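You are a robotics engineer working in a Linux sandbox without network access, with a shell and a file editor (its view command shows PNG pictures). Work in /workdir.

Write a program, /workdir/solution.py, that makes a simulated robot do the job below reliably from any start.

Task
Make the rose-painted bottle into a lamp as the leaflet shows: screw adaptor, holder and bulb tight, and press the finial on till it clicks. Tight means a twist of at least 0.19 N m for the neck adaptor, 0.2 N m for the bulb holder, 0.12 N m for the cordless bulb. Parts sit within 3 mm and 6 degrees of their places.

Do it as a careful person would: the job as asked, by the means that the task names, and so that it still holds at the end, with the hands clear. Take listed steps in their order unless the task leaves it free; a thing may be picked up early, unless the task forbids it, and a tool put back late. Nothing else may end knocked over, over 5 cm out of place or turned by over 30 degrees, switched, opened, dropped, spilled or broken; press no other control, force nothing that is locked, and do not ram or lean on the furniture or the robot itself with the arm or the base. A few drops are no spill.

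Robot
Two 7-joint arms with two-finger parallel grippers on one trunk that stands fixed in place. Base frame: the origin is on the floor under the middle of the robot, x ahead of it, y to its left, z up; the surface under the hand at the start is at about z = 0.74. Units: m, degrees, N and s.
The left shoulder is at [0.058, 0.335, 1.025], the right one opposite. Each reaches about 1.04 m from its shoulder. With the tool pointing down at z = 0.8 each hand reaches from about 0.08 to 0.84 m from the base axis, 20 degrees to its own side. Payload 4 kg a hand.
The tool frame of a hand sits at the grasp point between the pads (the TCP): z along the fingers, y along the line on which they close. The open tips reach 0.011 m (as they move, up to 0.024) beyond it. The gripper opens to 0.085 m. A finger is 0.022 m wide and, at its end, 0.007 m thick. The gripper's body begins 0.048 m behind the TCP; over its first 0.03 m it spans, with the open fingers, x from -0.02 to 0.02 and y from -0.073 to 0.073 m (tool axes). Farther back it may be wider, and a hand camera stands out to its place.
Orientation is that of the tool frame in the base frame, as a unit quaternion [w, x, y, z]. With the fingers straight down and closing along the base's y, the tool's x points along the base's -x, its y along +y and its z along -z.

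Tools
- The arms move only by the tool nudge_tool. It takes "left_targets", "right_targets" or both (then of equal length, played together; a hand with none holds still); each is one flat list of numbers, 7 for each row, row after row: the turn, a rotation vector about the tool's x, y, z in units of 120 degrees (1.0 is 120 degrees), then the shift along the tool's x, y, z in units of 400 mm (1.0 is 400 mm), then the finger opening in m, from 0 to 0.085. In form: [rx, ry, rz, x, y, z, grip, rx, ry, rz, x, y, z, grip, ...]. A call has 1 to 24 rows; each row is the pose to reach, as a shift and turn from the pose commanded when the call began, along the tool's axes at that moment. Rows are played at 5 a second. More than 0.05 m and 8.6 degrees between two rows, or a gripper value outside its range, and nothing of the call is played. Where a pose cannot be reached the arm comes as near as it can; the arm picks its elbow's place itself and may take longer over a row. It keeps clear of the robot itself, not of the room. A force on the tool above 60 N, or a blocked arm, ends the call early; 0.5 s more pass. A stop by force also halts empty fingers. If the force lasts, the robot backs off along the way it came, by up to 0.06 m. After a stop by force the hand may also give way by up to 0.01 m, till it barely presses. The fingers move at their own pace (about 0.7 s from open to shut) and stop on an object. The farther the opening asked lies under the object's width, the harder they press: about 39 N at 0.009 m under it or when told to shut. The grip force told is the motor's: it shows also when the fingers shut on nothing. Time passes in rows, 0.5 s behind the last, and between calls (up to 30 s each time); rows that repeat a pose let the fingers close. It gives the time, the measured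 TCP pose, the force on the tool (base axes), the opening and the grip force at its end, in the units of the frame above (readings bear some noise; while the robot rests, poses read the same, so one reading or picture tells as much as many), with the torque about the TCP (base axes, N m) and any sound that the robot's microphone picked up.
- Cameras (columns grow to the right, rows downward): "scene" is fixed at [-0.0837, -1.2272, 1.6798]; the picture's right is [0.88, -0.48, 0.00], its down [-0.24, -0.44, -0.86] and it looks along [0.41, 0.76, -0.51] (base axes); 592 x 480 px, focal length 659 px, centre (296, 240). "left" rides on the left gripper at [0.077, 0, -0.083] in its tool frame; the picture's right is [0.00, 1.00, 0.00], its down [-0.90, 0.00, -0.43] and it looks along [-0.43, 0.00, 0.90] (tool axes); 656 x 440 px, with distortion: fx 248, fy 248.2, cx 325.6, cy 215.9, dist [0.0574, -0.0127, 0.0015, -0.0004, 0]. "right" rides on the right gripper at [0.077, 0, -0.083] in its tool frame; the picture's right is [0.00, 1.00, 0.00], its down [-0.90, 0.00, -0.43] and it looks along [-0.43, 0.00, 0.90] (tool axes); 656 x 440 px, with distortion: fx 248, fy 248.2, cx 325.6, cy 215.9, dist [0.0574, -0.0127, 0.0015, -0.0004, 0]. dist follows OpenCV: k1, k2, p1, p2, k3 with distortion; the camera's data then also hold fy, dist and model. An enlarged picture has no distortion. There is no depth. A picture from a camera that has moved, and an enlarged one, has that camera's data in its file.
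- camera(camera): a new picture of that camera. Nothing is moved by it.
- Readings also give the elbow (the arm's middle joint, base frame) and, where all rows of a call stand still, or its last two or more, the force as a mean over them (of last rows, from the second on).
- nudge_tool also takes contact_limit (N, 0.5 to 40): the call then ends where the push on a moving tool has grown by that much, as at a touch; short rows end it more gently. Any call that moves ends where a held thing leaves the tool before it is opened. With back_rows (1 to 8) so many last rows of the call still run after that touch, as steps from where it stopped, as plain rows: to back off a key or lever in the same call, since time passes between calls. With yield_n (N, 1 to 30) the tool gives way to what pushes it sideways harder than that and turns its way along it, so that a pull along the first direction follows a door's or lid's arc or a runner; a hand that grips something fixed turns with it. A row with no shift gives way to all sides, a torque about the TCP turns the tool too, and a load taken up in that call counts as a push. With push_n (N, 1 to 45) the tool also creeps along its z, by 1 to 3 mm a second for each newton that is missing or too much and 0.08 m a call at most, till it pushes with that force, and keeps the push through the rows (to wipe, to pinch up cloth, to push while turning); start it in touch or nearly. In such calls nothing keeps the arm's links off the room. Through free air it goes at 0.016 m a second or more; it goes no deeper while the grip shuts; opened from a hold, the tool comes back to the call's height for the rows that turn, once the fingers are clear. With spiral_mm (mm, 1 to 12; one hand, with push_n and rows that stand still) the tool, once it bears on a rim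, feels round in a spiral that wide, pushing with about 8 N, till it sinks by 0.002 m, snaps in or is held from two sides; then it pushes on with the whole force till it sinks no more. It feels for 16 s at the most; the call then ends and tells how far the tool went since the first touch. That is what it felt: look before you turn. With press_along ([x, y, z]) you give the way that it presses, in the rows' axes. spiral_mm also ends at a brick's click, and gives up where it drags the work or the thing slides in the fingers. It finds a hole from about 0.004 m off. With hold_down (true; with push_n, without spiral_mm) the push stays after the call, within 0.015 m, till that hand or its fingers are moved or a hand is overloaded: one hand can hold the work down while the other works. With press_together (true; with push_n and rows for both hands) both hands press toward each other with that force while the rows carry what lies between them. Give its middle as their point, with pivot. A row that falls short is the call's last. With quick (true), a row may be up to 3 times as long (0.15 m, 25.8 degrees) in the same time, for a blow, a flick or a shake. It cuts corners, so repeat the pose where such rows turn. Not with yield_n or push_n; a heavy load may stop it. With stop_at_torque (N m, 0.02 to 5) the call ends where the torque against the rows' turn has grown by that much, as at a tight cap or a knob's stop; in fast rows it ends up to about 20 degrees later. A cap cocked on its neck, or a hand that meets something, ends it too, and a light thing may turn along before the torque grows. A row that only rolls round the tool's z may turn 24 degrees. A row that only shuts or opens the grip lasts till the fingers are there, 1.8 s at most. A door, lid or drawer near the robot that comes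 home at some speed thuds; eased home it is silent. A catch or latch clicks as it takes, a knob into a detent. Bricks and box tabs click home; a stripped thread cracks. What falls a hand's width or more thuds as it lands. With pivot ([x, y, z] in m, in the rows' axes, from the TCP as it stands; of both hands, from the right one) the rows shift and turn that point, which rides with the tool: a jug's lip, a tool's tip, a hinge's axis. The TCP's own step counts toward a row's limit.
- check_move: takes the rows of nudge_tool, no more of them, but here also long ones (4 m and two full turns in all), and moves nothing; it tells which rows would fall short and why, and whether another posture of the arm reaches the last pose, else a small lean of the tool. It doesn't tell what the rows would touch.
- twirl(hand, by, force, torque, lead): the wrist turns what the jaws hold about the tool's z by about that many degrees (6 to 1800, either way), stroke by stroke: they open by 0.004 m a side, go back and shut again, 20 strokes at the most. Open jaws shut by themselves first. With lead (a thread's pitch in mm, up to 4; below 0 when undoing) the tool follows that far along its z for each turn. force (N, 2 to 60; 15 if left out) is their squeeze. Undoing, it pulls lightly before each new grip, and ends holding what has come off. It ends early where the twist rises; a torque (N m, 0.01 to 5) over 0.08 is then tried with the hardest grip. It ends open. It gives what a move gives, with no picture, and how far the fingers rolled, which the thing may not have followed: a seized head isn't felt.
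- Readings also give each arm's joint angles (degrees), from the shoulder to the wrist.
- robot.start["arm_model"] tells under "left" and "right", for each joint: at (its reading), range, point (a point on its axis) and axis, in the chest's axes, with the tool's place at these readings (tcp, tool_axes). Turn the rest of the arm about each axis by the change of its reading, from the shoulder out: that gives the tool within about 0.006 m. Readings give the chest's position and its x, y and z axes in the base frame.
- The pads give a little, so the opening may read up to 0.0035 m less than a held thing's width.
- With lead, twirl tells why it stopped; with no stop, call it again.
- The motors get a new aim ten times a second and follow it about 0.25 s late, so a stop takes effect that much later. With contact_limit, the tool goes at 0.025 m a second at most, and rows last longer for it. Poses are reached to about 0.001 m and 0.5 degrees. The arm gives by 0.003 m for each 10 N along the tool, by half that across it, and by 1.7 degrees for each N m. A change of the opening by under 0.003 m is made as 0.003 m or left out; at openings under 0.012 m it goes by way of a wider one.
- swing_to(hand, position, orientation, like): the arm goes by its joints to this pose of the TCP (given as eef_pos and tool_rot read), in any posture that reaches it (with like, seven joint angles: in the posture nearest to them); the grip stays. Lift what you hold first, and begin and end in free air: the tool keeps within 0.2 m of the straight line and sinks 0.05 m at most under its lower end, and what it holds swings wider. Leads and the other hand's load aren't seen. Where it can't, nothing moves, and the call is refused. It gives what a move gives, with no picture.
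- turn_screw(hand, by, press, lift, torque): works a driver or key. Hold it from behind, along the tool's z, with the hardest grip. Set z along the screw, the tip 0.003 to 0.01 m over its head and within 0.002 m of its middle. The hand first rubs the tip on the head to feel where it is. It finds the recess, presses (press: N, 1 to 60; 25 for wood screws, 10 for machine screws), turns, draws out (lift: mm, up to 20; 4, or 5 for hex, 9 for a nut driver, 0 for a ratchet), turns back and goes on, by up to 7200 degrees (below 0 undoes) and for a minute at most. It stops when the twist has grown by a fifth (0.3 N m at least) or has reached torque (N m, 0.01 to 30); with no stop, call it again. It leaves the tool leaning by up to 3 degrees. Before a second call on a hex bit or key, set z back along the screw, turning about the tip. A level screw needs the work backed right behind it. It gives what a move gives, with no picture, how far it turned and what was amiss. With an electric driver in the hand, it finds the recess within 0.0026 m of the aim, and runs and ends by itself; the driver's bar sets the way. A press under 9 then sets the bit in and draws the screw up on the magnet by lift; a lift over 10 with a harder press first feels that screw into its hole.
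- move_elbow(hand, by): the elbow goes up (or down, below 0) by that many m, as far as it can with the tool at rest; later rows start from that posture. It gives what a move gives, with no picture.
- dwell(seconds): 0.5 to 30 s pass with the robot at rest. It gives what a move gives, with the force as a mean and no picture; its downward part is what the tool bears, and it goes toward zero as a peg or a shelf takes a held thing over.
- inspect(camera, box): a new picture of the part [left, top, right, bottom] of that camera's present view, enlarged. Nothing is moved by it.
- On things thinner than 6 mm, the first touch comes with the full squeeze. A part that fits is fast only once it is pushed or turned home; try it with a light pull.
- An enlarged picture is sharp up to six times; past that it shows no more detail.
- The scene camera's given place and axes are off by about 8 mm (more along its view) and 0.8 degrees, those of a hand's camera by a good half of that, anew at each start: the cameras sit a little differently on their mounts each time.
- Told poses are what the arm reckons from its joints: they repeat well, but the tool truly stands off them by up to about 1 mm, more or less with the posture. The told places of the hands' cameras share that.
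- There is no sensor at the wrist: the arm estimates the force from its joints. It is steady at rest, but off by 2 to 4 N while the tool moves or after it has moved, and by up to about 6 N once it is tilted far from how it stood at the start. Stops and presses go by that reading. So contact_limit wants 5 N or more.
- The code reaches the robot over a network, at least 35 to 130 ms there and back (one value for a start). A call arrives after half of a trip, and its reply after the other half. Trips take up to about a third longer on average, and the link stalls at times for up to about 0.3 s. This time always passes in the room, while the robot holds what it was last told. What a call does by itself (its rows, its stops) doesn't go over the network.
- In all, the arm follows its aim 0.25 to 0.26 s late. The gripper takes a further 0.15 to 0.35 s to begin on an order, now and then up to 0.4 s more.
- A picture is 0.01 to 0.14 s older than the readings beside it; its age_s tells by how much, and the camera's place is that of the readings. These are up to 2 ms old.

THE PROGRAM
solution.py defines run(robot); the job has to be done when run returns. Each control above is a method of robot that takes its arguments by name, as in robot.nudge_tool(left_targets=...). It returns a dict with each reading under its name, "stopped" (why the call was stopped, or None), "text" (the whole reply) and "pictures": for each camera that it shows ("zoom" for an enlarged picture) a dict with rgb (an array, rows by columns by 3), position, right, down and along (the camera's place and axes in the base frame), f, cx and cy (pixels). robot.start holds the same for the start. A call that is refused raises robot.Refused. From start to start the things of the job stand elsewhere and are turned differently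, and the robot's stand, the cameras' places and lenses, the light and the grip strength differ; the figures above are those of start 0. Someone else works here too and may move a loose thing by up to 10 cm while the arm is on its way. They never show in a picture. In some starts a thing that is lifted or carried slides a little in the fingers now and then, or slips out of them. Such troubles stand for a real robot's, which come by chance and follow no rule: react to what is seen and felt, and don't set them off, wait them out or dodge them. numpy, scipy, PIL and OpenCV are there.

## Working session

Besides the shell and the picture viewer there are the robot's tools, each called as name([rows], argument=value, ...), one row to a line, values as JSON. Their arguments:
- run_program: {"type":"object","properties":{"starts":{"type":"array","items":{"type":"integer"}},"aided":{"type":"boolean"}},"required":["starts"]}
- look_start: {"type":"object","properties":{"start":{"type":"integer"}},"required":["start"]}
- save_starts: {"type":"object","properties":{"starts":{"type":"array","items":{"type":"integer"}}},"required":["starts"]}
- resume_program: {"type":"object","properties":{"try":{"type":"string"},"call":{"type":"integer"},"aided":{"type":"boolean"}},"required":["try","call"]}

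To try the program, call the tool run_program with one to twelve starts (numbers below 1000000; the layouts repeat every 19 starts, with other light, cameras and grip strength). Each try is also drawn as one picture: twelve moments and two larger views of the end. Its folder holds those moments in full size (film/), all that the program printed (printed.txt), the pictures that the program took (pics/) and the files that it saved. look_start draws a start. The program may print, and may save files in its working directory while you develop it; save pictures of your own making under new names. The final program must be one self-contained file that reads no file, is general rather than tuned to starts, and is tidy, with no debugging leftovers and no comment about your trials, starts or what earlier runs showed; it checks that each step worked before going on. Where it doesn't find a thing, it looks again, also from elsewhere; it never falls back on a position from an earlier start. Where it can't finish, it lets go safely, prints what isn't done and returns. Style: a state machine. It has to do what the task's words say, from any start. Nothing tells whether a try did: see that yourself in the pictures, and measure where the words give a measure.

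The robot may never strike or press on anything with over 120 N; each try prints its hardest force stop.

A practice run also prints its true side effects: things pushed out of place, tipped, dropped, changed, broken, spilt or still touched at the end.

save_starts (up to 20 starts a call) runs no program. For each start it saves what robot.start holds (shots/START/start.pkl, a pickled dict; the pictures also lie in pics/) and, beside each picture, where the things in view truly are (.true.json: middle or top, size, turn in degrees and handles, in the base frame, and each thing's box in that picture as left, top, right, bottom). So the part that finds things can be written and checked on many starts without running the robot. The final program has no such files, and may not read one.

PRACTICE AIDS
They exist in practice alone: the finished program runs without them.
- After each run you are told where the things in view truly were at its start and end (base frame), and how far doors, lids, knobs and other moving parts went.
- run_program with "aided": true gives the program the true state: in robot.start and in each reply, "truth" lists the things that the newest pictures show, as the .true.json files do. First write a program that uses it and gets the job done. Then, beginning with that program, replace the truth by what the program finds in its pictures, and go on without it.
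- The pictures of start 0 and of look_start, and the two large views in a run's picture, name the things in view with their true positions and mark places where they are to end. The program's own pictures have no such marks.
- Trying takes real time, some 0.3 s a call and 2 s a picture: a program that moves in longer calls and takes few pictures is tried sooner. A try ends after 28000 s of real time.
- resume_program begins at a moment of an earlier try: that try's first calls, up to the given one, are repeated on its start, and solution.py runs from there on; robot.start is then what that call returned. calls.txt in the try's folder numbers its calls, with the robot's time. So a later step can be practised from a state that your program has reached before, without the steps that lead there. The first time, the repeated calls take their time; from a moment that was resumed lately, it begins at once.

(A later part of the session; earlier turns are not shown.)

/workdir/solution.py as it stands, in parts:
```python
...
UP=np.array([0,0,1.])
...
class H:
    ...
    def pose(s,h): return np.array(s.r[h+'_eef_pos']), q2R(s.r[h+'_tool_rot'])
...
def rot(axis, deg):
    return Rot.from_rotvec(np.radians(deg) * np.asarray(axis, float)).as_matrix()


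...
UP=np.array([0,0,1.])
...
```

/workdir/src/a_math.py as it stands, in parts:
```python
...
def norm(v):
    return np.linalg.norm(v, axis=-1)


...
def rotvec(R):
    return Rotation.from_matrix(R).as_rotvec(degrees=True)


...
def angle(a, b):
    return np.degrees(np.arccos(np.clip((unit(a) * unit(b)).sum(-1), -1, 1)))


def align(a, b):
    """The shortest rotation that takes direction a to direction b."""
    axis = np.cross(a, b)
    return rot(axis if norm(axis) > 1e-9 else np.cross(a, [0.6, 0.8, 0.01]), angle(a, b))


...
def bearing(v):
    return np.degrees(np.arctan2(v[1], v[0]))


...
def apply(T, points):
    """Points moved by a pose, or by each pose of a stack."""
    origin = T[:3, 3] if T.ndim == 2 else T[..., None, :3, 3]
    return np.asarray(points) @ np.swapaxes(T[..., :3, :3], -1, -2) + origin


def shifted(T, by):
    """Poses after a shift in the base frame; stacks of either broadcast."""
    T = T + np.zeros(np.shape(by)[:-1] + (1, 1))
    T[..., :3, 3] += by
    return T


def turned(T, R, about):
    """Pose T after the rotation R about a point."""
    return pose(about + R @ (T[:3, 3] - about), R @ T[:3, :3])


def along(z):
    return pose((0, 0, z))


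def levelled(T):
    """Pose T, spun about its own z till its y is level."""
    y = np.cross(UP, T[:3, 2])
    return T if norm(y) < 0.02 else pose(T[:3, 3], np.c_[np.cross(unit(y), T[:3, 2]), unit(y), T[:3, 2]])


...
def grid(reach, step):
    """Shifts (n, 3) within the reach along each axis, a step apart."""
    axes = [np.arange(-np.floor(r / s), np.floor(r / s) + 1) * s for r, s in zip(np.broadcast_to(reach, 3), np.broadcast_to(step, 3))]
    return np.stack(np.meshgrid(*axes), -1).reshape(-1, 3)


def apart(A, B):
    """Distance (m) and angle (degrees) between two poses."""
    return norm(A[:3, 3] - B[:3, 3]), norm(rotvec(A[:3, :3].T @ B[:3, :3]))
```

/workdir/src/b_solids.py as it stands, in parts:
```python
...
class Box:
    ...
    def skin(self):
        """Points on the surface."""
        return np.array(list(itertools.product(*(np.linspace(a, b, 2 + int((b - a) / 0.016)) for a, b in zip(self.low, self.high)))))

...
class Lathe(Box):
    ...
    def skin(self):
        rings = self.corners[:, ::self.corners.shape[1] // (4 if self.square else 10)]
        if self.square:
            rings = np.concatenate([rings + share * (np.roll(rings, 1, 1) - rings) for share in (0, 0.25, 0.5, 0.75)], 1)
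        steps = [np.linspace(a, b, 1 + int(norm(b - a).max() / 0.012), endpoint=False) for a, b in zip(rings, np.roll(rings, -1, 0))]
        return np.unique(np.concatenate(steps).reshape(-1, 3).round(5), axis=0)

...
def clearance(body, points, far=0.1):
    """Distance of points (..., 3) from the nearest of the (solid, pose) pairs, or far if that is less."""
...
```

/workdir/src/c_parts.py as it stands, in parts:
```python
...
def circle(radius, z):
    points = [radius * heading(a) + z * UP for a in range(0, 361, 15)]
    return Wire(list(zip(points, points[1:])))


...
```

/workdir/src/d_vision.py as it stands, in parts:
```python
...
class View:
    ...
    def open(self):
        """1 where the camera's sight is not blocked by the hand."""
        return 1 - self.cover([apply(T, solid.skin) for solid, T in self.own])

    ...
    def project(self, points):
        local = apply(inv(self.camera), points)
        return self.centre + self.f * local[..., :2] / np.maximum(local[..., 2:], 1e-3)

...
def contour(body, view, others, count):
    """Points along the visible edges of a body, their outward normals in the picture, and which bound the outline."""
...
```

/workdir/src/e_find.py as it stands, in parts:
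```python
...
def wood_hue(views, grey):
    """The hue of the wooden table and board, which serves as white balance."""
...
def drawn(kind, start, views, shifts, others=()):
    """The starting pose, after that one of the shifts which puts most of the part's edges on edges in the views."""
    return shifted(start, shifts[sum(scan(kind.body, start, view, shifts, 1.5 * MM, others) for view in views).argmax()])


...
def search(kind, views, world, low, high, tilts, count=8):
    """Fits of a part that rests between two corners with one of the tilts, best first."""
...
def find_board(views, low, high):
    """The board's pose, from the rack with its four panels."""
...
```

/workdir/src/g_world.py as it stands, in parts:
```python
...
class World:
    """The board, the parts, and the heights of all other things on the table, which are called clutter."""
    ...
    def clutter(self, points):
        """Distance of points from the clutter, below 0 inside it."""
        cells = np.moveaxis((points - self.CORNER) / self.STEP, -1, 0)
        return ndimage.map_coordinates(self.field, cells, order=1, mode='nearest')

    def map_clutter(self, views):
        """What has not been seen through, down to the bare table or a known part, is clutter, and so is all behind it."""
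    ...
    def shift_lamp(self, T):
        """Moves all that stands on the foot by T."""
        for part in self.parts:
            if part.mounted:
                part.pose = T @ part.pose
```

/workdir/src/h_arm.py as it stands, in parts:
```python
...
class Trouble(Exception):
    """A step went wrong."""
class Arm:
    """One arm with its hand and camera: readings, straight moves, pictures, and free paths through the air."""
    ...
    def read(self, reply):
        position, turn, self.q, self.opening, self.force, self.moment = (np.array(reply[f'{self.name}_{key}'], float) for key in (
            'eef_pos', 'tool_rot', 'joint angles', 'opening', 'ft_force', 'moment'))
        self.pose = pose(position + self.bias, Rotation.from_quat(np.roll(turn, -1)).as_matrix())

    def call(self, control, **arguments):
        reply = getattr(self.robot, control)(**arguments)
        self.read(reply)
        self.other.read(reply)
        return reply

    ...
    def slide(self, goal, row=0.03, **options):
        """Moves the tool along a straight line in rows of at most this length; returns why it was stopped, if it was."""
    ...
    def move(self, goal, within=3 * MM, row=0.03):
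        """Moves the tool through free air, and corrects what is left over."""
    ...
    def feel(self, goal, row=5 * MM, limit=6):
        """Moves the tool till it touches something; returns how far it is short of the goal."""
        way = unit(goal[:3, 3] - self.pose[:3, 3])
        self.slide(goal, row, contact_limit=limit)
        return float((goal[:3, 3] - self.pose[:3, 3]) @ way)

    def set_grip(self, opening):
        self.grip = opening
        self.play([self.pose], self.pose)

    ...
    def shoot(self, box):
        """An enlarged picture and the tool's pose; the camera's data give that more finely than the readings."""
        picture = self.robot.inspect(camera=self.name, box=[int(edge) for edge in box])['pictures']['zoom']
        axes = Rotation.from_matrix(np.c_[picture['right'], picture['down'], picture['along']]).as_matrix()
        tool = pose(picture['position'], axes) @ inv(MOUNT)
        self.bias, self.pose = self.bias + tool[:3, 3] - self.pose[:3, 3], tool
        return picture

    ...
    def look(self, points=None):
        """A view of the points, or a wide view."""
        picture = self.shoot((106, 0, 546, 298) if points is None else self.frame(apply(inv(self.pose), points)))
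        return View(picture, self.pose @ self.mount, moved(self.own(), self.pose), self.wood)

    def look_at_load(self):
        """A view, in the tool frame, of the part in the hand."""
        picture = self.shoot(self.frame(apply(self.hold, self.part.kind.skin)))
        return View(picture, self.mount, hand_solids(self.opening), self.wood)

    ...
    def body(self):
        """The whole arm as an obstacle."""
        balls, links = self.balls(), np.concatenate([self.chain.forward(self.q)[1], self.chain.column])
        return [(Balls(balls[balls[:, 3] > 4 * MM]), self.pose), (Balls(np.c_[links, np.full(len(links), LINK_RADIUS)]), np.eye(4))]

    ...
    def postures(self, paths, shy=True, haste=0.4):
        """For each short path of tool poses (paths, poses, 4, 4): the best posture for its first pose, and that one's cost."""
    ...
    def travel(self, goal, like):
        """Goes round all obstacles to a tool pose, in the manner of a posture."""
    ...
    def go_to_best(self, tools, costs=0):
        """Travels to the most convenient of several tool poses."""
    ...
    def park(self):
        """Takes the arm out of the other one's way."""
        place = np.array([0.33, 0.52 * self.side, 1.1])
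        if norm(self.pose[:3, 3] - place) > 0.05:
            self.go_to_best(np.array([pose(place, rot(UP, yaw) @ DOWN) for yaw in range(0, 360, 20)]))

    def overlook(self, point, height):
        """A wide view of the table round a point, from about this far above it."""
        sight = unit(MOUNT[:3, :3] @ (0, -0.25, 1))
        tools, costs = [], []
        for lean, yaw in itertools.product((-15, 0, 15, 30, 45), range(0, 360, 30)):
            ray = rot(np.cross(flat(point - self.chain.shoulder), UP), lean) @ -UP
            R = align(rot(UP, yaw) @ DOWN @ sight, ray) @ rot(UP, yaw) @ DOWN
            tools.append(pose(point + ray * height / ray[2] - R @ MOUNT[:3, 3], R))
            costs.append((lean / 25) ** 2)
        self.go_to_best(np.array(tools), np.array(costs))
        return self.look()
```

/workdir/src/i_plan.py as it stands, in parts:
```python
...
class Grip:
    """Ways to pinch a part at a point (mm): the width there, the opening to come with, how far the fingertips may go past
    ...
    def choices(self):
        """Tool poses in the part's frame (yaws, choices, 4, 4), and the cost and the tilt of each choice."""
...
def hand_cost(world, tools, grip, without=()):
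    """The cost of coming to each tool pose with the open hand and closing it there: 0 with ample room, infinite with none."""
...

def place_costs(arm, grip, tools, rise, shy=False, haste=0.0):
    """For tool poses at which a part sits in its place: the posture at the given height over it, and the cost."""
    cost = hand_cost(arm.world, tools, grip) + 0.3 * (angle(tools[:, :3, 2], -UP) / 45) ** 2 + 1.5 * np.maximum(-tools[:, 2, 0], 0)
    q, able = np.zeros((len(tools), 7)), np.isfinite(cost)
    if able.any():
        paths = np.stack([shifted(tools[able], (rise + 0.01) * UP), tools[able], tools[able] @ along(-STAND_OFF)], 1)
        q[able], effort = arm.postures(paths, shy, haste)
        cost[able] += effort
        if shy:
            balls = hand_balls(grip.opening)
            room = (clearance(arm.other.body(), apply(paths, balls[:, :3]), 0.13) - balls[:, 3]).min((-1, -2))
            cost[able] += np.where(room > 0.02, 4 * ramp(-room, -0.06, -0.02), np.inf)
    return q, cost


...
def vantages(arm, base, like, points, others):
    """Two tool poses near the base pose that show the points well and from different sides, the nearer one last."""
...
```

View /workdir/view/a.png

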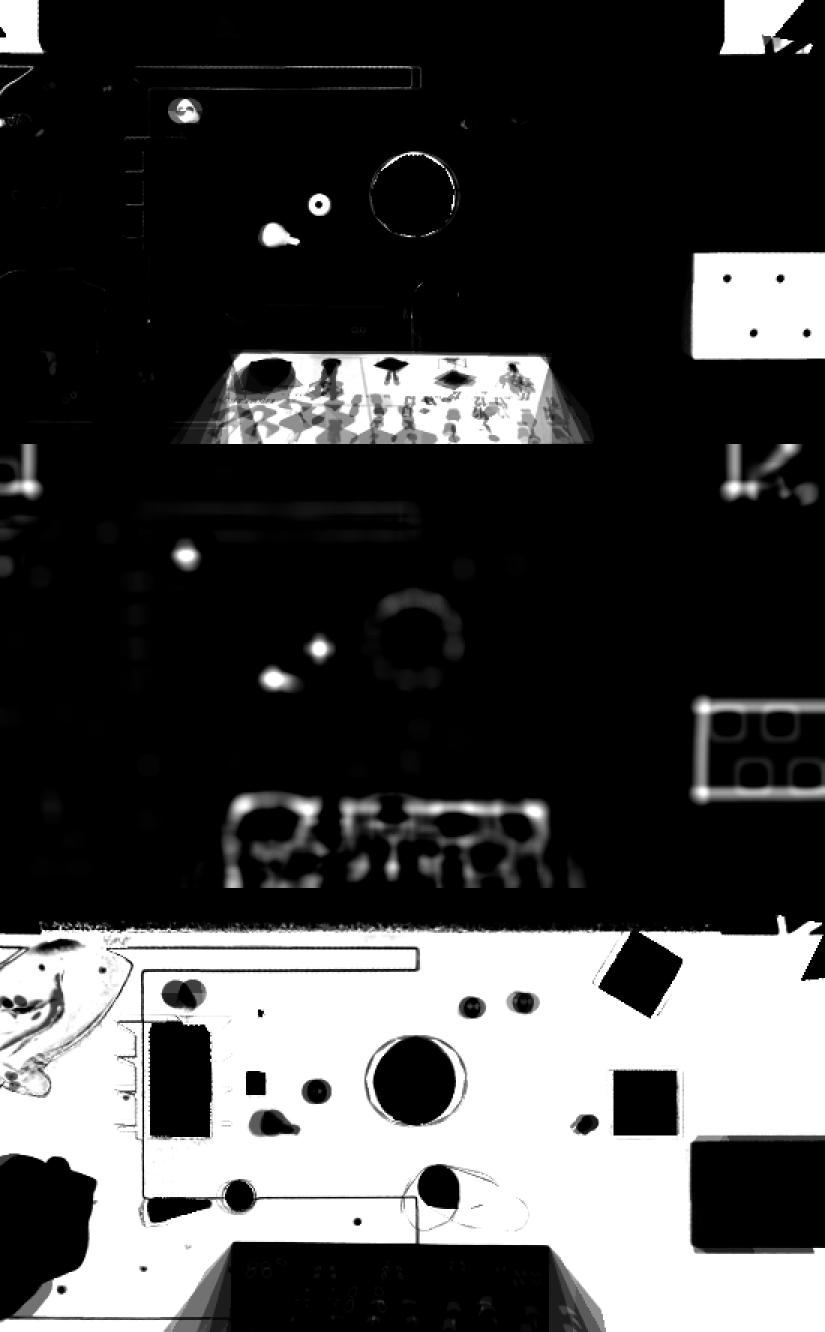

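```bash
cd /workdir; cat > src/j_job.py <<'E'
# ---------------------------------------------------------------- the job

class Step:
    """One step of the leaflet: a part, the kind it goes on, its seat there (mm), how far above the seat it begins to enter
    and comes to rest by itself (mm), the yaws it may have, and for a thread the twist to reach (N m)."""

    def __init__(self, kind, on, seat, rise, rest=0.0, yaws=ROUND, twist=None, turn=0):
        self.kind, self.on, self.rise, self.rest, self.yaws, self.twist = kind, on, rise * MM, rest * MM, yaws, twist
        self.seat = pose(R=rot(UP, turn)) @ pose(np.array(seat) * MM)


STEPS = [
    Step(BOTTLE, FOOT, (0, 0, 12), 16),
    Step(ADAPTOR, BOTTLE, (0, 0, 137), 13, 6, twist=0.3),
    Step(DISH, ADAPTOR, (0, 0, 17), 63),
    Step(BLACK_BEAD, ADAPTOR, (0, 0, 25.5), 54.5),
    Step(WHITE_BEAD, ADAPTOR, (0, 0, 38.5), 41.5),
    Step(BLACK_BEAD, ADAPTOR, (0, 0, 51.5), 28.5),
    Step(BASE, ADAPTOR, (0, 0, 64.5), 15.5),
    Step(HOLDER, ADAPTOR, (0, 0, 68), 12, 6, twist=0.3),
    Step(BULB, HOLDER, (0, 0, 22), 12, 6, twist=0.2),
    *(Step(PANEL, BASE, (0, 36.15, 3.5), 14.1, yaws=TWO_WAYS, turn=turn) for turn in SQUARE),
    Step(ROOF, BASE, (0, 0, 84.5), 7, yaws=SQUARE),
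    Step(FINIAL, ROOF, (0, 0, 33), 8),
]
RESTS = {FOOT: [0], BOTTLE: [0, 90], ROOF: [0], BASE: [0], ADAPTOR: [101], DISH: [0], HOLDER: [0], BULB: [72],
         WHITE_BEAD: [0], BLACK_BEAD: [0], FINIAL: [90]}
SURVEY = [(0.42, 0.08), (0.66, 0.1), (0.64, 0.36), (0.4, 0.34)]
THREAD_GRIPS = {
    ADAPTOR: Grip(ADAPTOR, (0, 0, 14), 35, 46, (3.5,), (0,)),
    HOLDER: Grip(HOLDER, (0, 0, 26), 30, 41, (8,), (0,)),
    BULB: Grip(BULB, (0, 0, 35.3), 35, 46, (10,), (0,)),
}
STEADY_GRIP = Grip(BOTTLE, (0, 0, 65), 58, 85, (20,), (75, 90))


class Job:
    """The state machine. Each state is a method that returns the next one."""

    def __init__(self, robot):
        self.robot = robot
        self.world = World([step.kind for step in STEPS] + [FOOT])
        self.arms = [Arm(robot, name, self.world) for name in ('right', 'left')]
        self.arms[0].other, self.arms[1].other = self.arms[::-1]
        self.index, self.arm, self.grip, self.helper, self.troubles = 0, None, None, None, 0

    def run(self):
        state = self.survey
        while state:
            try:
                state = state()
            except (Trouble, self.robot.Refused) as trouble:
                print(f'{self.part.kind.name}: {trouble}')
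                state = self.recover

    @property
    def step(self):
        return STEPS[self.index]

    @property
    def part(self):
        return self.world.parts[self.index]

    def first(self, kind):
        return next(part for part in self.world.parts if part.kind is kind)

    def seats(self):
        """The poses that the part of this step may have in the lamp."""
        return np.array([self.first(self.step.on).pose @ self.step.seat @ pose(R=rot(UP, yaw)) for yaw in self.step.yaws])

    # States

    def survey(self):
        """Calibrates the hand cameras, and finds board, parts and clutter."""
        world, views = self.world, []
        for arm in self.arms:
            arm.other.park()
            trust, own = 0, []
            for x, y in SURVEY:
                arm.overlook(np.array([x, y * arm.side, TABLE]), 0.43)
                if trust < 0.88:
                    mount, hue, score = calibrate(arm.shoot((140, 205, 510, 440)), arm.opening)
                    if score > trust:
                        arm.mount, grey, trust = mount, hue, score
                own.append(arm.look())
            arm.wood = wood_hue(own, grey)
            for view in own:
                view.wood = arm.wood
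            views += own
        board = find_board(views, (0.15, -0.65), (0.9, 0.65))
        if board.score < 0.55:
            raise Trouble('the rack with the panels is not to be seen')
        world.board = board.pose
        for part, slot in zip((part for part in world.parts if part.kind is PANEL), RACK):
            part.pose = world.board @ slot
        low, high = world.board[:3, 3] + (-0.27, -0.58, 0), world.board[:3, 3] + (0.36, 0.58, 0)
        for least, kind in itertools.product((0.65, 0.42), RESTS):
            for part in world.parts:
                if part.kind is kind and part.pose is None:
                    found = search(kind, views, world, low, high, RESTS[kind])
                    if found and found[0].score > least:
                        part.pose = found[0].pose
        world.map_clutter(views)
        return self.pick

    def pick(self):
        """Looks closely at the part of this step, takes it and lifts it."""
        part, rise = self.part, self.step.rise + HOVER
        if part.pose is None:
            raise Trouble('not found')
        way = best_way(self.arms, part, self.seats(), rise)
        if way.arm is None:
            raise Trouble('no way to take it')
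        arm = self.arm = way.arm
        if self.helper is arm or self.helper and not (self.step.twist or part.kind is PANEL):
            self.dismiss_helper()
        if not self.helper:
            arm.other.park()
        for _ in range(3):
            arm.set_grip(way.grip.opening)
            planned = part.pose @ way.tool
            if not self.locate(arm, part, planned @ along(-STAND_OFF), way.q):
                raise Trouble('it is not where it was')
            way = best_way([arm], part, self.seats(), rise, haste=2.0)
            if way.arm is None:
                raise Trouble('no way to take it')
            distance, turn = apart(planned, part.pose @ way.tool)
            if distance < 0.025 and turn < 25 and way.grip.opening == arm.grip:
                break
        self.grip, tool = way.grip, part.pose @ way.tool
        self.take(arm, way.grip, tool, way.q)
        arm.part, arm.hold, part.pose = part, inv(arm.pose) @ part.pose, None
        arm.move(shifted(arm.pose, LIFT * UP), row=0.015)
        self.check_hold(arm)
        return self.place

    def place(self):
        """Brings the part over its place, lines it up there and lowers it till it rests."""
        arm, part, step, mate = self.arm, self.part, self.step, self.first(self.step.on)
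        seats = self.seats()
        q, cost = place_costs(arm, self.grip, seats @ inv(arm.hold), step.rise + HOVER, True, 0.3)
        if not np.isfinite(cost.min()):
            raise Trouble('no way to put it in its place')
        seat = inv(mate.pose) @ seats[cost.argmin()]

        def over(height):
            return mate.pose @ seat @ along(height) @ inv(arm.hold)

        def height():
            return (inv(mate.pose @ seat) @ arm.pose @ arm.hold)[2, 3]

        if not self.locate(arm, mate, over(step.rise + HOVER), q[cost.argmin()]):
            raise Trouble(f'the {mate.kind.name} is not where it was')
        arm.move(over(step.rise + HOVER))
        self.check_hold(arm)
        arm.move(over(step.rise + 3 * MM), within=0.25 * MM)
        arm.feel(over(step.rise - 4 * MM), row=MM)
        print('entry', height() / MM, step.rise / MM, arm.force)
        if height() > step.rise - 2.5 * MM:
            raise Trouble('it does not enter')
        if height() > step.rest + 8 * MM:
            arm.feel(over(step.rest + 3 * MM))
        arm.feel(over(step.rest - 4 * MM), row=MM)
        print('rest', height() / MM, step.rest / MM, arm.force)
        if abs(height() - step.rest) > 3 * MM:
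            raise Trouble('it does not go home')
        part.pose, part.mounted = mate.pose @ seat @ along(height()), True
        self.let_go(arm, self.grip)
        return self.screw if step.twist else self.check

    def screw(self):
        """Takes the part from above and twirls it tight, while the other hand steadies the bottle."""
        part, step, grip = self.part, self.step, THREAD_GRIPS[self.part.kind]
        tools = grip.choices[0][:, 0]
        ways = []
        for arm in self.arms:
            q, cost = place_costs(arm, grip, part.pose @ tools, 0.02, haste=0.3)
            cost = cost + (arm is not self.arm) + np.abs(q[:, 6]) / 200
            ways.append(Way(cost.min(), arm, grip, tools[cost.argmin()], q[cost.argmin()]))
        way = min(ways, key=lambda way: way.cost)
        if not np.isfinite(way.cost):
            raise Trouble('no way to turn it')
        arm = self.arm = way.arm
        if self.helper is arm:
            self.dismiss_helper()
        if not self.helper and norm(arm.other.pose[:3, 3] - part.middle) < 0.3:
            arm.other.park()
        arm.set_grip(grip.opening)
        arm.travel(part.pose @ way.tool @ along(-STAND_OFF), way.q)
        self.steady(arm.other)
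        if not self.locate(arm, part, part.pose @ way.tool @ along(-0.025), way.q):
            raise Trouble('it is not where it was')
        self.take(arm, grip, part.pose @ way.tool, arm.q)
        for _ in range(3):
            reply = arm.call('twirl', hand=arm.name, by=1080, force=25, torque=step.twist, lead=3)
            if reply['stopped']:
                break
        self.let_go(arm, grip)
        self.helper.set_grip(WIDE)
        part.pose = self.first(step.on).pose @ step.seat
        return self.check

    def check(self):
        """Looks whether the part sits in its place."""
        part, arm = self.part, self.arm
        others = self.world.body([part], part.middle)
        found = match(part.kind, [part.pose], [arm.look(apply(part.pose, part.kind.skin))], (MM, MM, 3 * MM), 2, 3 * MM, others)
        print('check', found.score, apart(found.pose, part.pose))
        self.index += 1
        return self.pick if self.index < len(STEPS) else None

    def recover(self):
        return None

    # Skills

    def locate(self, arm, part, base, like):
        """Fits a part anew from two views near a tool pose; tells whether it was there."""
        kind, others, views = part.kind, self.world.body([part], part.middle), []
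        points = apply(part.pose, kind.skin)
        if part.mounted and arm.part:
            points = points[kind.skin[:, 2] > kind.height - 0.04]
        points = points[clearance(others, points) > -MM][::1 + len(points) // 100]
        for tool in vantages(arm, base, like, points, others):
            arm.travel(tool, like)
            views.append(arm.look(points))
            found = self.refit(part, views[-1:], others)
            if found.score < 0.35:
                return False
        found = self.refit(part, views, others, found.pose)
        if part.mounted:
            self.world.shift_lamp(found.pose @ inv(part.pose))
        else:
            part.pose = found.pose if kind.sides else levelled(found.pose)
        return found.score > 0.35

    def refit(self, part, views, others, start=None):
        """The best fit of a part near its last pose."""
        kind, start = part.kind, part.pose if start is None else start
        if part.mounted:
            return match(kind, [start], views, 2 * MM, (0.3, 0.3, 5), 2 * MM, others)
        found = match(kind, [start], views, 4 * MM, 10, 3 * MM, others)
        if found.score < 0.65:
            middle = apply(start, kind.middle)
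            starts = [turned(start, rot(axis, a), middle) for axis in (X, Y, UP) for a in (-15, 15)] + [start]
            starts = [drawn(kind, T, views, grid((0.012, 0.012, 0), 0.0015), others) for T in starts]
            found = max(found, match(kind, starts, views, 4 * MM, 15, 3 * MM, others), key=lambda f: f.score)
        if angle(found.pose[:3, 2], UP) < 6:
            upright = turned(found.pose, align(found.pose[:3, 2], UP), apply(found.pose, kind.middle))
            level = match(kind, [upright], views, 4 * MM, (0.05, 0.05, 5), MM, others)
            found = level if level.score > found.score - 0.04 else found
        return found

    def take(self, arm, grip, tool, like):
        """Comes down the tool's axis to a grasp and closes the hand."""
        arm.travel(tool @ along(-min(STAND_OFF, apart(arm.pose, tool)[0])), like)
        if arm.feel(tool) > 2 * MM:
            arm.slide(arm.pose @ along(-0.02))
            raise Trouble('the hand meets something')
        if apart(arm.pose, tool)[0] > 0.4 * MM:
            arm.slide(tool)
        arm.set_grip(0.0)
        if not -4 * MM < arm.opening - grip.width < 3 * MM:
            self.let_go(arm, grip)
            raise Trouble('the grasp missed')

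    def let_go(self, arm, grip):
        arm.set_grip(grip.opening)
        arm.part = None
        arm.move(arm.pose @ along(-STAND_OFF), row=0.015)

    def check_hold(self, arm):
        """Measures how the part lies in the hand."""
        kind, view = arm.part.kind, arm.look_at_load()
        found = match(kind, [arm.hold], [view], (1.5 * MM, MM, MM), (2, 6, 2), 2 * MM)
        if found.score < 0.35:
            raise Trouble('it is not in the hand')
        arm.hold = found.pose

    def steady(self, arm):
        """Holds the bottle from the side, so that it cannot turn or tip."""
        bottle = self.first(BOTTLE)
        if self.helper is not arm:
            tools = bottle.pose @ STEADY_GRIP.choices[0].reshape(-1, 4, 4)
            q, cost = arm.postures(np.stack([tools @ along(-0.07), tools], 1))
            cost = cost + hand_cost(self.world, tools, STEADY_GRIP, [bottle]) + np.tile(STEADY_GRIP.choices[1], len(ROUND))
            cost = cost + 1.5 * (1 + arm.side * tools[:, 1, 2]) - 3 * tools[:, 2, 2]
            if not np.isfinite(cost.min()):
                raise Trouble('no way to steady the bottle')
            tool = inv(bottle.pose) @ tools[cost.argmin()]
            arm.set_grip(WIDE)
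            if not self.locate(arm, bottle, bottle.pose @ tool @ along(-0.07), q[cost.argmin()]):
                raise Trouble('the bottle is not where it was')
            arm.move(bottle.pose @ tool @ along(-0.06))
            self.helper = arm
            self.take(arm, STEADY_GRIP, bottle.pose @ tool, arm.q)
        else:
            arm.set_grip(0.0)

    def dismiss_helper(self):
        arm, self.helper = self.helper, None
        arm.set_grip(WIDE)
        arm.move(arm.pose @ along(-0.08))


def run(robot):
    Job(robot).run()
E
cat > dev/z_dev.py <<'E'

# ======== DEV ONLY ========
import pickle, time, base64, zlib, traceback, os
np.set_printoptions(precision=2, suppress=True, linewidth=200)
class Log:
    def __init__(s, robot):
        s.r=robot; s.start=robot.start; s.Refused=robot.Refused; s.n=SNAP['n'] if SNAP else 0; s.t=0; s.truth=[]; s.pics=0; s.wait=0
    def __getattr__(s, name):
        def f(**kw):
            t0=time.time(); s.n+=1
            r=getattr(s.r,name)(**kw); s.wait+=time.time()-t0
            s.t=r.get('t',s.t)
            if r.get('truth'): s.truth=r['truth']
            if name in('inspect','camera'): s.pics+=1
            extra=[l for l in r['text'].split('\n') if l and not l.startswith(('t:','left_','right_','chest','stopped','truth'))] if name not in('inspect','camera') else []
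            if r.get('stopped') or extra or VERBOSE:
                h=kw.get('hand') or kw.get('camera') or ('left' if 'left_targets' in kw else 'right')
                say(name,h,'STOP' if r.get('stopped') else '',(r.get('stopped') or '')[:150],extra,r.get(h+'_eef_pos'),'F',r.get(h+'_ft_force'),'M',r.get(h+'_moment'),'o',r.get(h+'_opening'))
            return r
        return f
VERBOSE=False
def say(*a): print(f'[{LOG.n} {LOG.t:.0f}s]',*[round(x,2) if isinstance(x,float) else x for x in a],flush=True)
def overlay(view,body,others=()):
    im=(255*(view.rgb/255.)**0.7).astype(np.uint8); pts,n,rim=contour(body,view,others,300)
    for p,r in zip(view.project(pts),rim): cv2.circle(im,(int(round(p[0])),int(round(p[1]))),1,(255,0,0) if r else (0,255,255),-1)
    return im
def save(name,ims): cv2.imwrite(f'o{LOG.n:04d}_{name.replace(" ","_")}.jpg',np.hstack(ims)[...,::-1])
def true_of(kind,p):
    c=[t for t in LOG.truth if kind.name.split()[-1] in t['name'].split()[-1]]
    if not c: return ''
    t=min(c,key=lambda t:norm(p-t['centre'])); return f"true-fit {(t['centre']-p)*1e3} tilt {t['tilt']} yaw {t['yaw']}"
_match=match; LAST={}
def match(kind,starts,views,slack,tilt,reach,others=(),keep=2):
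    f=_match(kind,starts,views,slack,tilt,reach,others,keep); LAST.update(kind=kind,views=views,others=others,fit=f,start=starts[0]); return f
def wrap(cls,name,after):
    old=getattr(cls,name)
    def new(self,*a,**k):
        before=dict(hold=a[0].hold if a and isinstance(a[0],Arm) else None)
        try: r=old(self,*a,**k)
        except Trouble:
            after(self,None,before,*a); raise
        after(self,r,before,*a); return r
    setattr(cls,name,new)
def after_refit(job,f,b,part,views,others,start=None):
    m=apply(f.pose,part.kind.middle); d=(m-part.middle)*1e3
    say(' fit',part.kind.name,len(views),'score',f.score,f.points,'moved',d,'tilt',angle(f.pose[:3,2],UP),'yaw',bearing(f.pose[:3,0]),'spread',f.spread*1e3,true_of(part.kind,m) if len(views)>1 else '')
    if len(views)>1 or f.score<0.5: save(part.kind.name,[overlay(v,part.kind.at(f.pose),others) for v in views])
    if KEEP and len(views)>1: pickle.dump(dict(kind=part.kind.name,pose=f.pose,views=[(v.rgb,v.f,v.centre,v.camera,v.wood) for v in views],truth=LOG.truth),open(f'v{LOG.n:04d}.pkl','wb'))
def after_hold(job,r,b,arm):
    f=LAST['fit']; k=LAST['kind']; d=(apply(f.pose,k.middle)-apply(b['hold'],k.middle))*1e3
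    say(' hold',k.name,'score',f.score,f.points,'moved',d,'turned',rotvec(f.pose[:3,:3]@b['hold'][:3,:3].T),'o',float(arm.opening)*1e3,'middle',apply(f.pose,k.middle)*1e3)
    save('hold_'+k.name,[overlay(v,k.at(f.pose)) for v in LAST['views']])
    if KEEP: pickle.dump(dict(kind=k.name,pose=f.pose,start=b['hold'],opening=arm.opening,views=[(v.rgb,v.f,v.centre,v.camera,v.wood) for v in LAST['views']]),open(f'h{LOG.n:04d}.pkl','wb'))
KEEP=False
wrap(Job,'refit',after_refit); wrap(Job,'check_hold',after_hold)
_best=best_way
def best_way(arms,part,*a,**k):
    t0=time.time(); w=_best(arms,part,*a,**k)
    if w.arm: T=part.pose@w.tool; say(' way',part.kind.name,w.arm.name,'cost',float(w.cost),'lean',float(angle(T[:3,2],-UP)),'tilt',float(angle(w.tool[:3,2],-UP)*np.sign(w.tool[2,0]+1e-6)),'q',w.q.round(),'cpu',time.time()-t0)
    return w
_cal=calibrate
def calibrate(p,o):
    M,g,s=_cal(p,o); F=inv(MOUNT)@M; say(' calibrate',s,np.radians(rotvec(F[:3,:3]))*1e3,F[:3,3]*1e3); return M,g,s
_route=Arm.route
def route(self,goal):
    t0=time.time(); r=_route(self,goal)
    if len(r)>2 or time.time()-t0>1: say(' route',self.name,len(r),'cpu',time.time()-t0)
    return r
Arm.route=route
ALL=GRIPS+list(THREAD_GRIPS.values())
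def snapshot(job,state):
    W=job.world; arm=lambda a:None if a is None else job.arms.index(a)
    plain={k:v for k,v in vars(job).items() if k not in('robot','world','arms','arm','grip','helper')}
    d=dict(n=LOG.n,state=state,plain=plain,arm=arm(job.arm),helper=arm(job.helper),grip=None if job.grip is None else ALL.index(job.grip),board=W.board,
        heights=(W.field<0).sum(2).astype(np.uint8),parts=[{k:v for k,v in vars(p).items() if k!='kind'} for p in W.parts],
        arms=[dict(mount=a.mount,wood=a.wood,bias=a.bias,grip=a.grip,hold=a.hold,part=None if a.part is None else W.parts.index(a.part)) for a in job.arms],
        start={**{k:v for k,v in LOG.start.items() if k not in('pictures','truth','text')},'pictures':{h:{**{k:v for k,v in LOG.start['pictures'][h].items()},'rgb':np.zeros((440,656,3),np.uint8)} for h in('left','right')}})
    open(f's{LOG.n:04d}_{job.index}_{state}.snap','wb').write(zlib.compress(pickle.dumps(d)))
def restore(job,d):
    W=job.world; arm=lambda i:None if i is None else job.arms[i]
    vars(job).update(d['plain']); job.arm=arm(d['arm']); job.helper=arm(d['helper']); job.grip=None if d['grip'] is None else ALL[d['grip']]; W.board=d['board']
    solid=np.arange(W.CELLS[2])<d['heights'][...,None]; W.field=(ndimage.distance_transform_edt(~solid)-ndimage.distance_transform_edt(solid))*W.STEP
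    for p,v in zip(W.parts,d['parts']): vars(p).update(v)
    for a,v in zip(job.arms,d['arms']): vars(a).update(v); a.part=None if v['part'] is None else W.parts[v['part']]
    job.arms[0].call('dwell',seconds=0.5)
def experiment(job): return 'go on'
STOP_AT=None
def run(robot):
    global LOG
    LOG=Log(robot); t0=time.time()
    if SNAP: LOG.start=SNAP['start']
    job=Job(LOG); first=SNAP['state'] if SNAP else 'survey'
    if SNAP: restore(job,SNAP)
    def staged(name,old):
        def new():
            if LOG.n and (not SNAP or LOG.n>SNAP['n']+1): snapshot(job,name)
            if STOP_AT==(job.index,name): return None
            say('==',name,job.index,job.part.kind.name if job.index<len(STEPS) else '',f'real {time.time()-t0:.0f} wait {LOG.wait:.0f}')
            r=old()
            if name=='survey': say('parts',[(p.kind.name,p.middle.round(3).tolist() if p.pose is not None else None) for p in job.world.parts if p.kind is not PANEL])
            return r
        return new
    for name in STATES: setattr(job,name,staged(name,getattr(job,name)))
    if first!='survey': job.survey=getattr(job,first)
    try:
        if experiment(job)=='go on': job.run()
    except Exception: traceback.print_exc(file=__import__('sys').stdout)
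    say('END index',job.index,f'real {time.time()-t0:.0f} wait {LOG.wait:.0f} pics {LOG.pics}')
STATES=[n for n in('survey','find','pick','place','screw','press','check','recover','finish','inspect','regrasp','give_up') if hasattr(Job,n)]
E
cat > dev/build.py <<'E'
"""build.py [final] [snap=PATH] [x=FILE] [stop=INDEX,STATE] [set=CODE]"""
import sys,glob,base64
a=dict((x.split('=',1)+[''])[:2] for x in sys.argv[1:])
s='\n\n'.join(open(f).read().rstrip('\n')+'\n' for f in sorted(glob.glob('/workdir/src/*.py')))
if 'final' not in a:
    s+=open('/workdir/dev/z_dev.py').read()
    if 'snap' in a:
        f=glob.glob(a['snap']); assert len(f)==1,f
        s+=f"\nSNAP=pickle.loads(zlib.decompress(base64.b64decode({base64.b64encode(open(f[0],'rb').read())!r})))\n"; print(f[0])
    else: s+='\nSNAP=None\n'
    if 'x' in a: s+=open(a['x']).read()
    if 'stop' in a: i,n=a['stop'].split(','); s+=f"\nSTOP_AT=({i},{n!r})\n"
    if 'set' in a: s+='\n'+a['set']+'\n'
open('/workdir/solution.py','w').write(s); compile(s,'solution.py','exec'); print(len(s.split('\n')),'lines')
E
python - <<'E'
s=open('/workdir/src/h_arm.py').read()
s=s.replace('''"""A wide view of the table round a point, from about this far above it."""''','''"""Brings the camera to where its wide view shows the table round a point, from about this far above it."""''')
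s=s.replace("""        self.go_to_best(np.array(tools), np.array(costs))
        return self.look()
""","""        self.go_to_best(np.array(tools), np.array(costs))
""")
open('/workdir/src/h_arm.py','w').write(s)
E
cat > dev/plan1.py <<'E'
exec(open('/workdir/dev/off.py').read())
class Fake:
    Refused=KeyError
    def __init__(s,n): s.start=pickle.load(open(f'/workdir/shots/{n}/start.pkl','rb'))
for s in map(int,sys.argv[1:]):
    job=Job(Fake(s)); W0=world(s); W=job.world; W.board=W0.board; W.field=W0.field.astype(float)
    pool=list(W0.parts)
    for p in W.parts:
        o=next(x for x in pool if x.kind is p.kind); pool.remove(o); p.pose=o.pose
    f=W.parts[-1]; f.pose=pose((*f.pose[:2,3],BOARD_TOP)); line=[]; t0=time.time()
    for i,step in enumerate(STEPS):
        job.index=i; p=job.part
        if p.pose is not None:
            if angle(p.pose[:3,2],UP)<14: p.pose=turned(p.pose,align(p.pose[:3,2],UP),p.middle)
            elif not p.kind.sides: p.pose=levelled(p.pose)
            w=best_way(job.arms,p,job.seats(),step.rise+HOVER)
            if w.arm is None: line.append(f'{p.kind.name[-4:]} NONE')
            else: line.append(f"{p.kind.name[-4:]} {w.arm.name[0]}{w.cost:.1f} {angle((p.pose@w.tool)[:3,2],-UP):.0f}/{angle(w.tool[:3,2],-UP)*np.sign(w.tool[2,0]+1e-6):.0f}")
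        p.pose=job.seats()[0]; p.mounted=True
        if step.twist:
            g=THREAD_GRIPS[p.kind]; line[-1]+=' T'+','.join(f'{place_costs(a,g,p.pose@g.choices[0][:,0],0.02)[1].min():.1f}' for a in job.arms)
    print(s,f.pose[:2,3].round(2),round(time.time()-t0),'|'.join(line))
E
python dev/plan1.py 0 1
```

```text
0 [0.59 0.04] 6 ttle l0.4 15/15|ptor r2.0 23/75 Tinf,inf|dish l0.2 0/0|bead l0.1 0/0|bead r1.2 0/0|bead r0.8 31/15|base l0.1 0/0|lder r0.4 15/15 Tinf,inf|bulb r2.2 14/75 Tinf,inf|anel r0.3 15/15|anel r0.3 15/15|anel r0.3 15/15|anel r0.5 30/30|roof l0.4 15/15|nial l0.9 1/45
1 [ 0.44 -0.06] 4 ttle l0.0 0/0|ptor r2.2 19/75 Tinf,inf|dish r0.3 0/0|bead l0.6 0/0|bead r0.2 0/0|bead r0.3 0/0|base l0.1 0/0|lder r0.1 0/0 Tinf,inf|bulb r0.7 12/60 Tinf,inf|anel r0.2 0/0|anel r0.3 0/0|anel r0.3 0/0|anel r0.2 0/0|roof l0.4 15/15|nial l2.9 17/105
```

```bash
cd /workdir; python - <<'E'
s=open('src/i_plan.py').read()
s=s.replace("def place_costs(arm, grip, tools, rise, shy=False, haste=0.0):","def place_costs(arm, grip, tools, rise, shy=False, haste=0.0, without=()):").replace("cost = hand_cost(arm.world, tools, grip) + 0.3","cost = hand_cost(arm.world, tools, grip, without) + 0.3")
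open('src/i_plan.py','w').write(s)
s=open('src/j_job.py').read()
s=s.replace("part.pose @ tools, 0.02, haste=0.3)","part.pose @ tools, 0.02, haste=0.3, without=[part])")
open('src/j_job.py','w').write(s)
E
sed -i 's/\[:,0\],0.02)/[:,0],0.02,without=[p])/' dev/plan1.py
(python dev/plan1.py 0 1 2 3 4 5 6 7 8 9 > /tmp/a.txt 2>&1 &  python dev/plan1.py 10 11 12 13 14 15 16 17 18 > /tmp/b.txt 2>&1; wait); cat /tmp/a.txt /tmp/b.txt | sed 's/|anel [rl][01]\.[0-9] [-0-9/]*//g'
```

```text
0 [0.59 0.04] 13 ttle l0.4 15/15|ptor r2.0 23/75 T0.0,0.0|dish l0.2 0/0|bead l0.1 0/0|bead r1.2 0/0|bead r0.8 31/15|base l0.1 0/0|lder r0.4 15/15 T0.8,0.0|bulb r2.2 14/75 Tinf,0.3|roof l0.4 15/15|nial l0.9 1/45
1 [ 0.44 -0.06] 10 ttle l0.0 0/0|ptor r2.2 19/75 T0.0,0.0|dish r0.3 0/0|bead l0.6 0/0|bead r0.2 0/0|bead r0.3 0/0|base l0.1 0/0|lder r0.1 0/0 T0.0,0.0|bulb r0.7 12/60 T0.0,0.0|roof l0.4 15/15|nial l2.9 17/105
2 [0.38 0.05] 13 ttle l0.1 0/0|ptor r2.2 14/90 T0.0,0.0|dish r0.1 0/0|bead r0.1 0/0|bead r0.1 0/0|bead l0.2 0/0|base l0.4 0/0|lder r0.2 0/0 T0.0,0.0|bulb l0.7 21/45 T0.0,0.0|roof r0.2 0/0|nial r1.6 22/75
3 [0.48 0.05] 14 ttle l0.2 0/0|ptor l2.0 11/90 T0.0,0.0|dish r0.1 0/0|bead l0.3 0/0|bead r0.1 0/0|bead r0.7 13/15|base l0.1 0/0|lder r0.6 30/30 T0.0,0.0|bulb r0.9 21/45 T0.1,0.0|roof l0.3 0/0|nial r1.0 18/60
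4 [0.53 0.04] 14 ttle l0.2 0/0|ptor l2.0 30/75 T0.0,0.0|dish r0.1 0/0|bead r0.6 0/0|bead l2.4 33/75|bead r1.0 30/15|base r0.2 0/0|lder r0.1 0/0 T0.0,0.0|bulb l0.8 12/60 T0.2,0.0|roof l0.5 15/15|nial r0.4 22/15
5 [0.33 0.04] 13 ttle l0.1 0/0|ptor r1.7 29/75 T0.0,0.0|dish r1.1 14/-30|bead r0.2 0/0|bead r0.1 0/0|bead l0.7 15/15|base l0.1 0/0|lder r0.1 0/0 T0.0,0.0|bulb r1.0 15/60 T0.0,0.0|roof l0.2 0/0|nial l1.5 13/75
6 [0.39 0.04] 12 ttle r0.1 0/0|ptor l2.3 25/90 T0.0,0.0|dish r0.1 0/0|bead l0.2 0/0|bead r0.4 0/0|bead r0.7 16/15|base r0.1 0/0|lder l0.3 0/0 T0.0,0.0|bulb l1.3 11/60 T0.0,0.0|roof r0.3 0/0|nial l1.8 30/60
7 [0.38 0.04] 10 ttle l0.1 0/0|ptor r2.0 19/90 T0.0,0.0|dish r0.1 0/0|bead r0.2 0/0|bead r0.1 0/0|bead r0.2 0/0|base r0.3 0/0|lder l0.3 0/0 T0.0,0.0|bulb l1.2 6/60 T0.0,0.0|roof l0.3 0/0|nial l1.5 12/75
8 [ 0.59 -0.03] 16 ttle l0.6 15/15|ptor r2.1 26/75 T0.0,0.0|dish r1.7 21/45|bead l0.7 0/0|bead r0.2 0/0|bead NONE|base l0.1 0/0|lder r0.2 0/0 T0.1,0.5|bulb r2.8 1/75 T0.5,inf|roof l0.4 15/15|nial l2.6 15/90
9 [0.63 0.03] 6 ttle l2.7 15/90|ptor l1.8 39/60 T0.2,0.0|dish r0.6 15/15|bead l0.4 0/0|bead l0.5 0/0|bead l0.4 0/0|base l0.1 0/0|lder l0.4 15/15 Tinf,0.6|bulb l1.2 3/75 Tinf,inf|roof l0.4 15/15|nial l1.4 15/75
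10 [0.46 0.01] 14 ttle l0.2 0/0|ptor r1.5 20/75 T0.0,0.0|dish r0.1 0/0|bead NONE|bead l0.3 0/0|bead r0.2 0/0|base l0.1 0/0|lder r0.1 0/0 T0.0,0.0|bulb r1.6 11/60 T0.0,0.0|roof l0.3 0/0|nial l1.6 13/75
11 [0.49 0.09] 11 ttle l0.2 0/0|ptor r3.2 28/75 T0.0,0.0|dish r0.1 0/0|bead r0.2 0/0|bead r0.5 0/0|bead r0.6 0/0|base r0.1 0/0|lder r0.1 0/0 T0.1,0.0|bulb r0.7 20/45 T0.3,0.0|roof l2.0 30/30|nial l1.6 26/60
12 [ 0.47 -0.13] 14 ttle l0.1 0/0|ptor r2.5 16/75 T0.0,0.0|dish r0.5 4/15|bead l0.1 0/0|bead r0.2 0/0|bead r0.2 0/0|base l0.1 0/0|lder r0.3 15/15 T0.0,0.1|bulb l0.7 14/60 T0.0,0.5|anel l2.1 45/45|anel r2.5 15/-15|anel r2.5 15/-15|anel r2.4 15/-15|roof r0.3 0/0|nial r1.4 9/75
13 [0.55 0.05] 13 ttle l0.3 0/0|ptor r2.3 2/105 T0.0,0.0|dish r0.1 0/0|bead l0.1 0/0|bead r0.2 0/0|bead r0.5 18/30|base l0.1 0/0|lder l0.2 0/0 T0.1,0.0|bulb r1.4 2/75 T0.5,0.0|roof l0.4 15/15|nial l1.7 2/90
14 [ 0.33 -0.05] 12 ttle l0.0 0/0|ptor r1.9 29/75 T0.0,0.0|dish r0.1 0/0|bead l0.1 0/0|bead l0.5 0/0|bead NONE|base r0.3 0/0|lder l0.1 0/0 T0.0,0.0|bulb l1.4 2/75 T0.0,0.0|roof l0.2 0/0|nial l1.4 13/75
15 [0.27 0.07] 14 ttle l0.2 0/0|ptor l1.7 30/75 T0.0,0.0|dish r0.2 15/15|bead l0.4 0/0|base r0.1 0/0|lder r0.1 0/0 T0.0,0.0|bulb r0.7 9/60 T0.0,0.0|roof l1.8 30/30|nial r1.2 18/60
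16 [0.41 0.03] 11 ttle l0.1 0/0|ptor l2.5 25/90 T0.0,0.0|dish r0.6 18/15|bead l0.4 0/0|bead l0.5 0/0|bead r0.6 18/15|base l0.1 0/0|lder r0.1 0/0 T0.0,0.0|bulb r1.5 20/75 T0.0,0.0|roof l0.2 0/0|nial l1.5 9/75
17 [ 0.44 -0.05] 10 ttle l0.1 0/0|ptor r1.8 19/75 T0.0,0.0|dish r0.2 0/0|bead r0.3 0/0|bead r0.5 0/0|bead l0.2 0/0|base l0.1 0/0|lder l0.1 0/0 T0.0,0.0|bulb l0.9 9/60 T0.0,0.0|roof l0.4 15/15|nial l1.9 12/90
18 [0.39 0.04] 17 ttle l0.1 0/0|ptor r2.8 22/75 T0.0,0.0|dish r0.1 0/0|bead l0.2 0/0|bead r0.1 0/0|bead l0.1 0/0|base l0.2 0/0|lder r0.2 0/0 T0.0,0.0|bulb l1.0 11/60 T0.0,0.0|roof l0.2 0/0|nial l1.5 11/75
```

```bash
cd /workdir
python dev/build.py set=KEEP=True
```

```text
1696 lines
```

run_program(starts=[0], aided=true)

```text
start 0: the program ran to its end; ended at 28 s after 20 calls; force stops 0; side effects: none; picture: runs/018_start0/film.png
truly, at the start (base frame, m): lamp foot middle [0.585, 0.045, 0.763], turned -90.0 degrees; lamp bottle middle [0.716, 0.084, 0.824], turned 62.0 degrees; brass dish middle [0.45, -0.186, 0.753], turned 21.0 degrees; wooden bead middle [0.451, 0.053, 0.755], turned 43.0 degrees; wooden bead middle [0.67, -0.251, 0.755], turned -93.0 degrees; wooden bead middle [0.428, 0.355, 0.751], turned -107.0 degrees; shade base middle [0.573, 0.235, 0.758], turned -90.0 degrees; shade panel middle [0.531, -0.265, 0.796], turned -90.0 degrees; shade panel middle [0.567, -0.265, 0.796], turned -90.0 degrees; shade panel middle [0.603, -0.265, 0.796], turned -90.0 degrees; shade panel middle [0.639, -0.265, 0.796], turned -90.0 degrees; shade roof middle [0.615, 0.35, 0.769], turned -90.0 degrees; neck adaptor middle [0.455, -0.079, 0.756], turned -92.0 degrees; bulb holder middle [0.727, -0.157, 0.766], turned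 51.0 degrees; cordless bulb middle [0.543, -0.157, 0.762], turned -142.0 degrees; finial middle [0.425, 0.3, 0.754], turned 179.0 degrees
truly, at the end (base frame, m): lamp foot middle [0.585, 0.045, 0.763], turned -90.0 degrees; lamp bottle middle [0.716, 0.084, 0.824], turned 62.0 degrees; brass dish middle [0.45, -0.186, 0.753], turned 21.0 degrees; wooden bead middle [0.451, 0.053, 0.755], turned 43.0 degrees; wooden bead middle [0.67, -0.251, 0.755], turned -93.0 degrees; wooden bead middle [0.428, 0.355, 0.751], turned -107.0 degrees; shade base middle [0.573, 0.235, 0.758], turned -90.0 degrees; shade panel middle [0.531, -0.265, 0.796], turned -90.0 degrees; shade panel middle [0.567, -0.265, 0.796], turned -90.0 degrees; shade panel middle [0.603, -0.265, 0.796], turned -90.0 degrees; shade panel middle [0.639, -0.265, 0.796], turned -90.0 degrees; shade roof middle [0.615, 0.35, 0.769], turned -90.0 degrees; neck adaptor middle [0.455, -0.079, 0.756], turned -92.0 degrees; bulb holder middle [0.727, -0.157, 0.766], turned 51.0 degrees; cordless bulb middle [0.543, -0.157, 0.762], turned -142.0 degrees; finial middle [0.425, 0.3, 0.754], turned 179.0 degrees
[0 0s] == survey 0 bottle real 0 wait 0
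[2 6s] nudge_tool right   ["right joints allow a turn about the tool's z of: [320.0, -100.0]"] [0.4709, -0.1093, 1.0737] F [-0.9, 0.9, -1.3] M [0.11, 0.03, 0.17] o 0.09
[3 6s]  calibrate 0.94 [-6.22  9.98 -0.53] [-1.69  4.21 -5.99]
[5 8s] nudge_tool right   ["right joints allow a turn about the tool's z of: [260.0, -110.0]"] [0.6596, -0.1597, 1.0744] F [0.1, 0.6, -0.9] M [0.02, 0.2, 0.15] o 0.09
[7 11s] nudge_tool right   ["right joints allow a turn about the tool's z of: [270.0, -130.0]"] [0.6104, -0.4124, 1.0744] F [0.8, 4.8, -0.9] M [-0.63, 0.29, 0.07] o 0.09
[11 16s] nudge_tool right   ["right joints allow a turn about the tool's z of: [290.0, -120.0]"] [0.3291, -0.5217, 1.0993] F [1.5, 1.4, 0.1] M [-0.15, 0.36, 0.08] o 0.09
[13 20s]  calibrate 0.92 [-0.96 -5.27  1.27] [-3.56  0.79 -0.76]
[15 23s] nudge_tool left   ["left joints allow a turn about the tool's z of: [160.0, -220.0]"] [0.6296, 0.1505, 1.0737] F [-1.6, -0.1, 0.7] M [0.18, -0.3, 0.1] o 0.09
[17 25s] nudge_tool left   ["left joints allow a turn about the tool's z of: [180.0, -220.0]"] [0.5888, 0.3907, 1.0745] F [-1.3, -1.1, 1.3] M [0.12, -0.29, -0.16] o 0.09
[20 28s] parts [('bottle', [0.717, 0.084, 0.827]), ('neck adaptor', [0.456, -0.079, 0.754]), ('dish', [0.452, -0.186, 0.755]), ('black bead', [0.453, 0.054, 0.755]), ('white bead', [0.67, -0.252, 0.755]), ('black bead', [0.428, 0.356, 0.752]), ('shade base', [0.573, 0.236, 0.757]), ('bulb holder', [0.728, -0.157, 0.767]), ('bulb', [0.544, -0.157, 0.763]), ('roof', [0.616, 0.351, 0.769]), ('finial', [0.426, 0.301, 0.756]), ('foot', [0.586, 0.046, 0.764])]
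Traceback (most recent call last):
  File "solution.py", line 1688, in run
    if experiment(job)=='go on': job.run()
                                 ~~~~~~~^^
  File "solution.py", line 1326, in run
    state = state()
  File "solution.py", line 1678, in new
    if LOG.n and (not SNAP or LOG.n>SNAP['n']+1): snapshot(job,name)
                                                  ~~~~~~~~^^^^^^^^^^
  File "solution.py", line 1660, in snapshot
    open(f's{LOG.n:04d}_{job.index}_{state}.snap','wb').write(zlib.compress(pickle.dumps(d)))
                                                                            ~~~~~~~~~~~~^^^
AttributeError: Can't get local object 'run.<locals>.staged.<locals>.new'
[20 28s] END index 0 real 32 wait 21 pics 10
```

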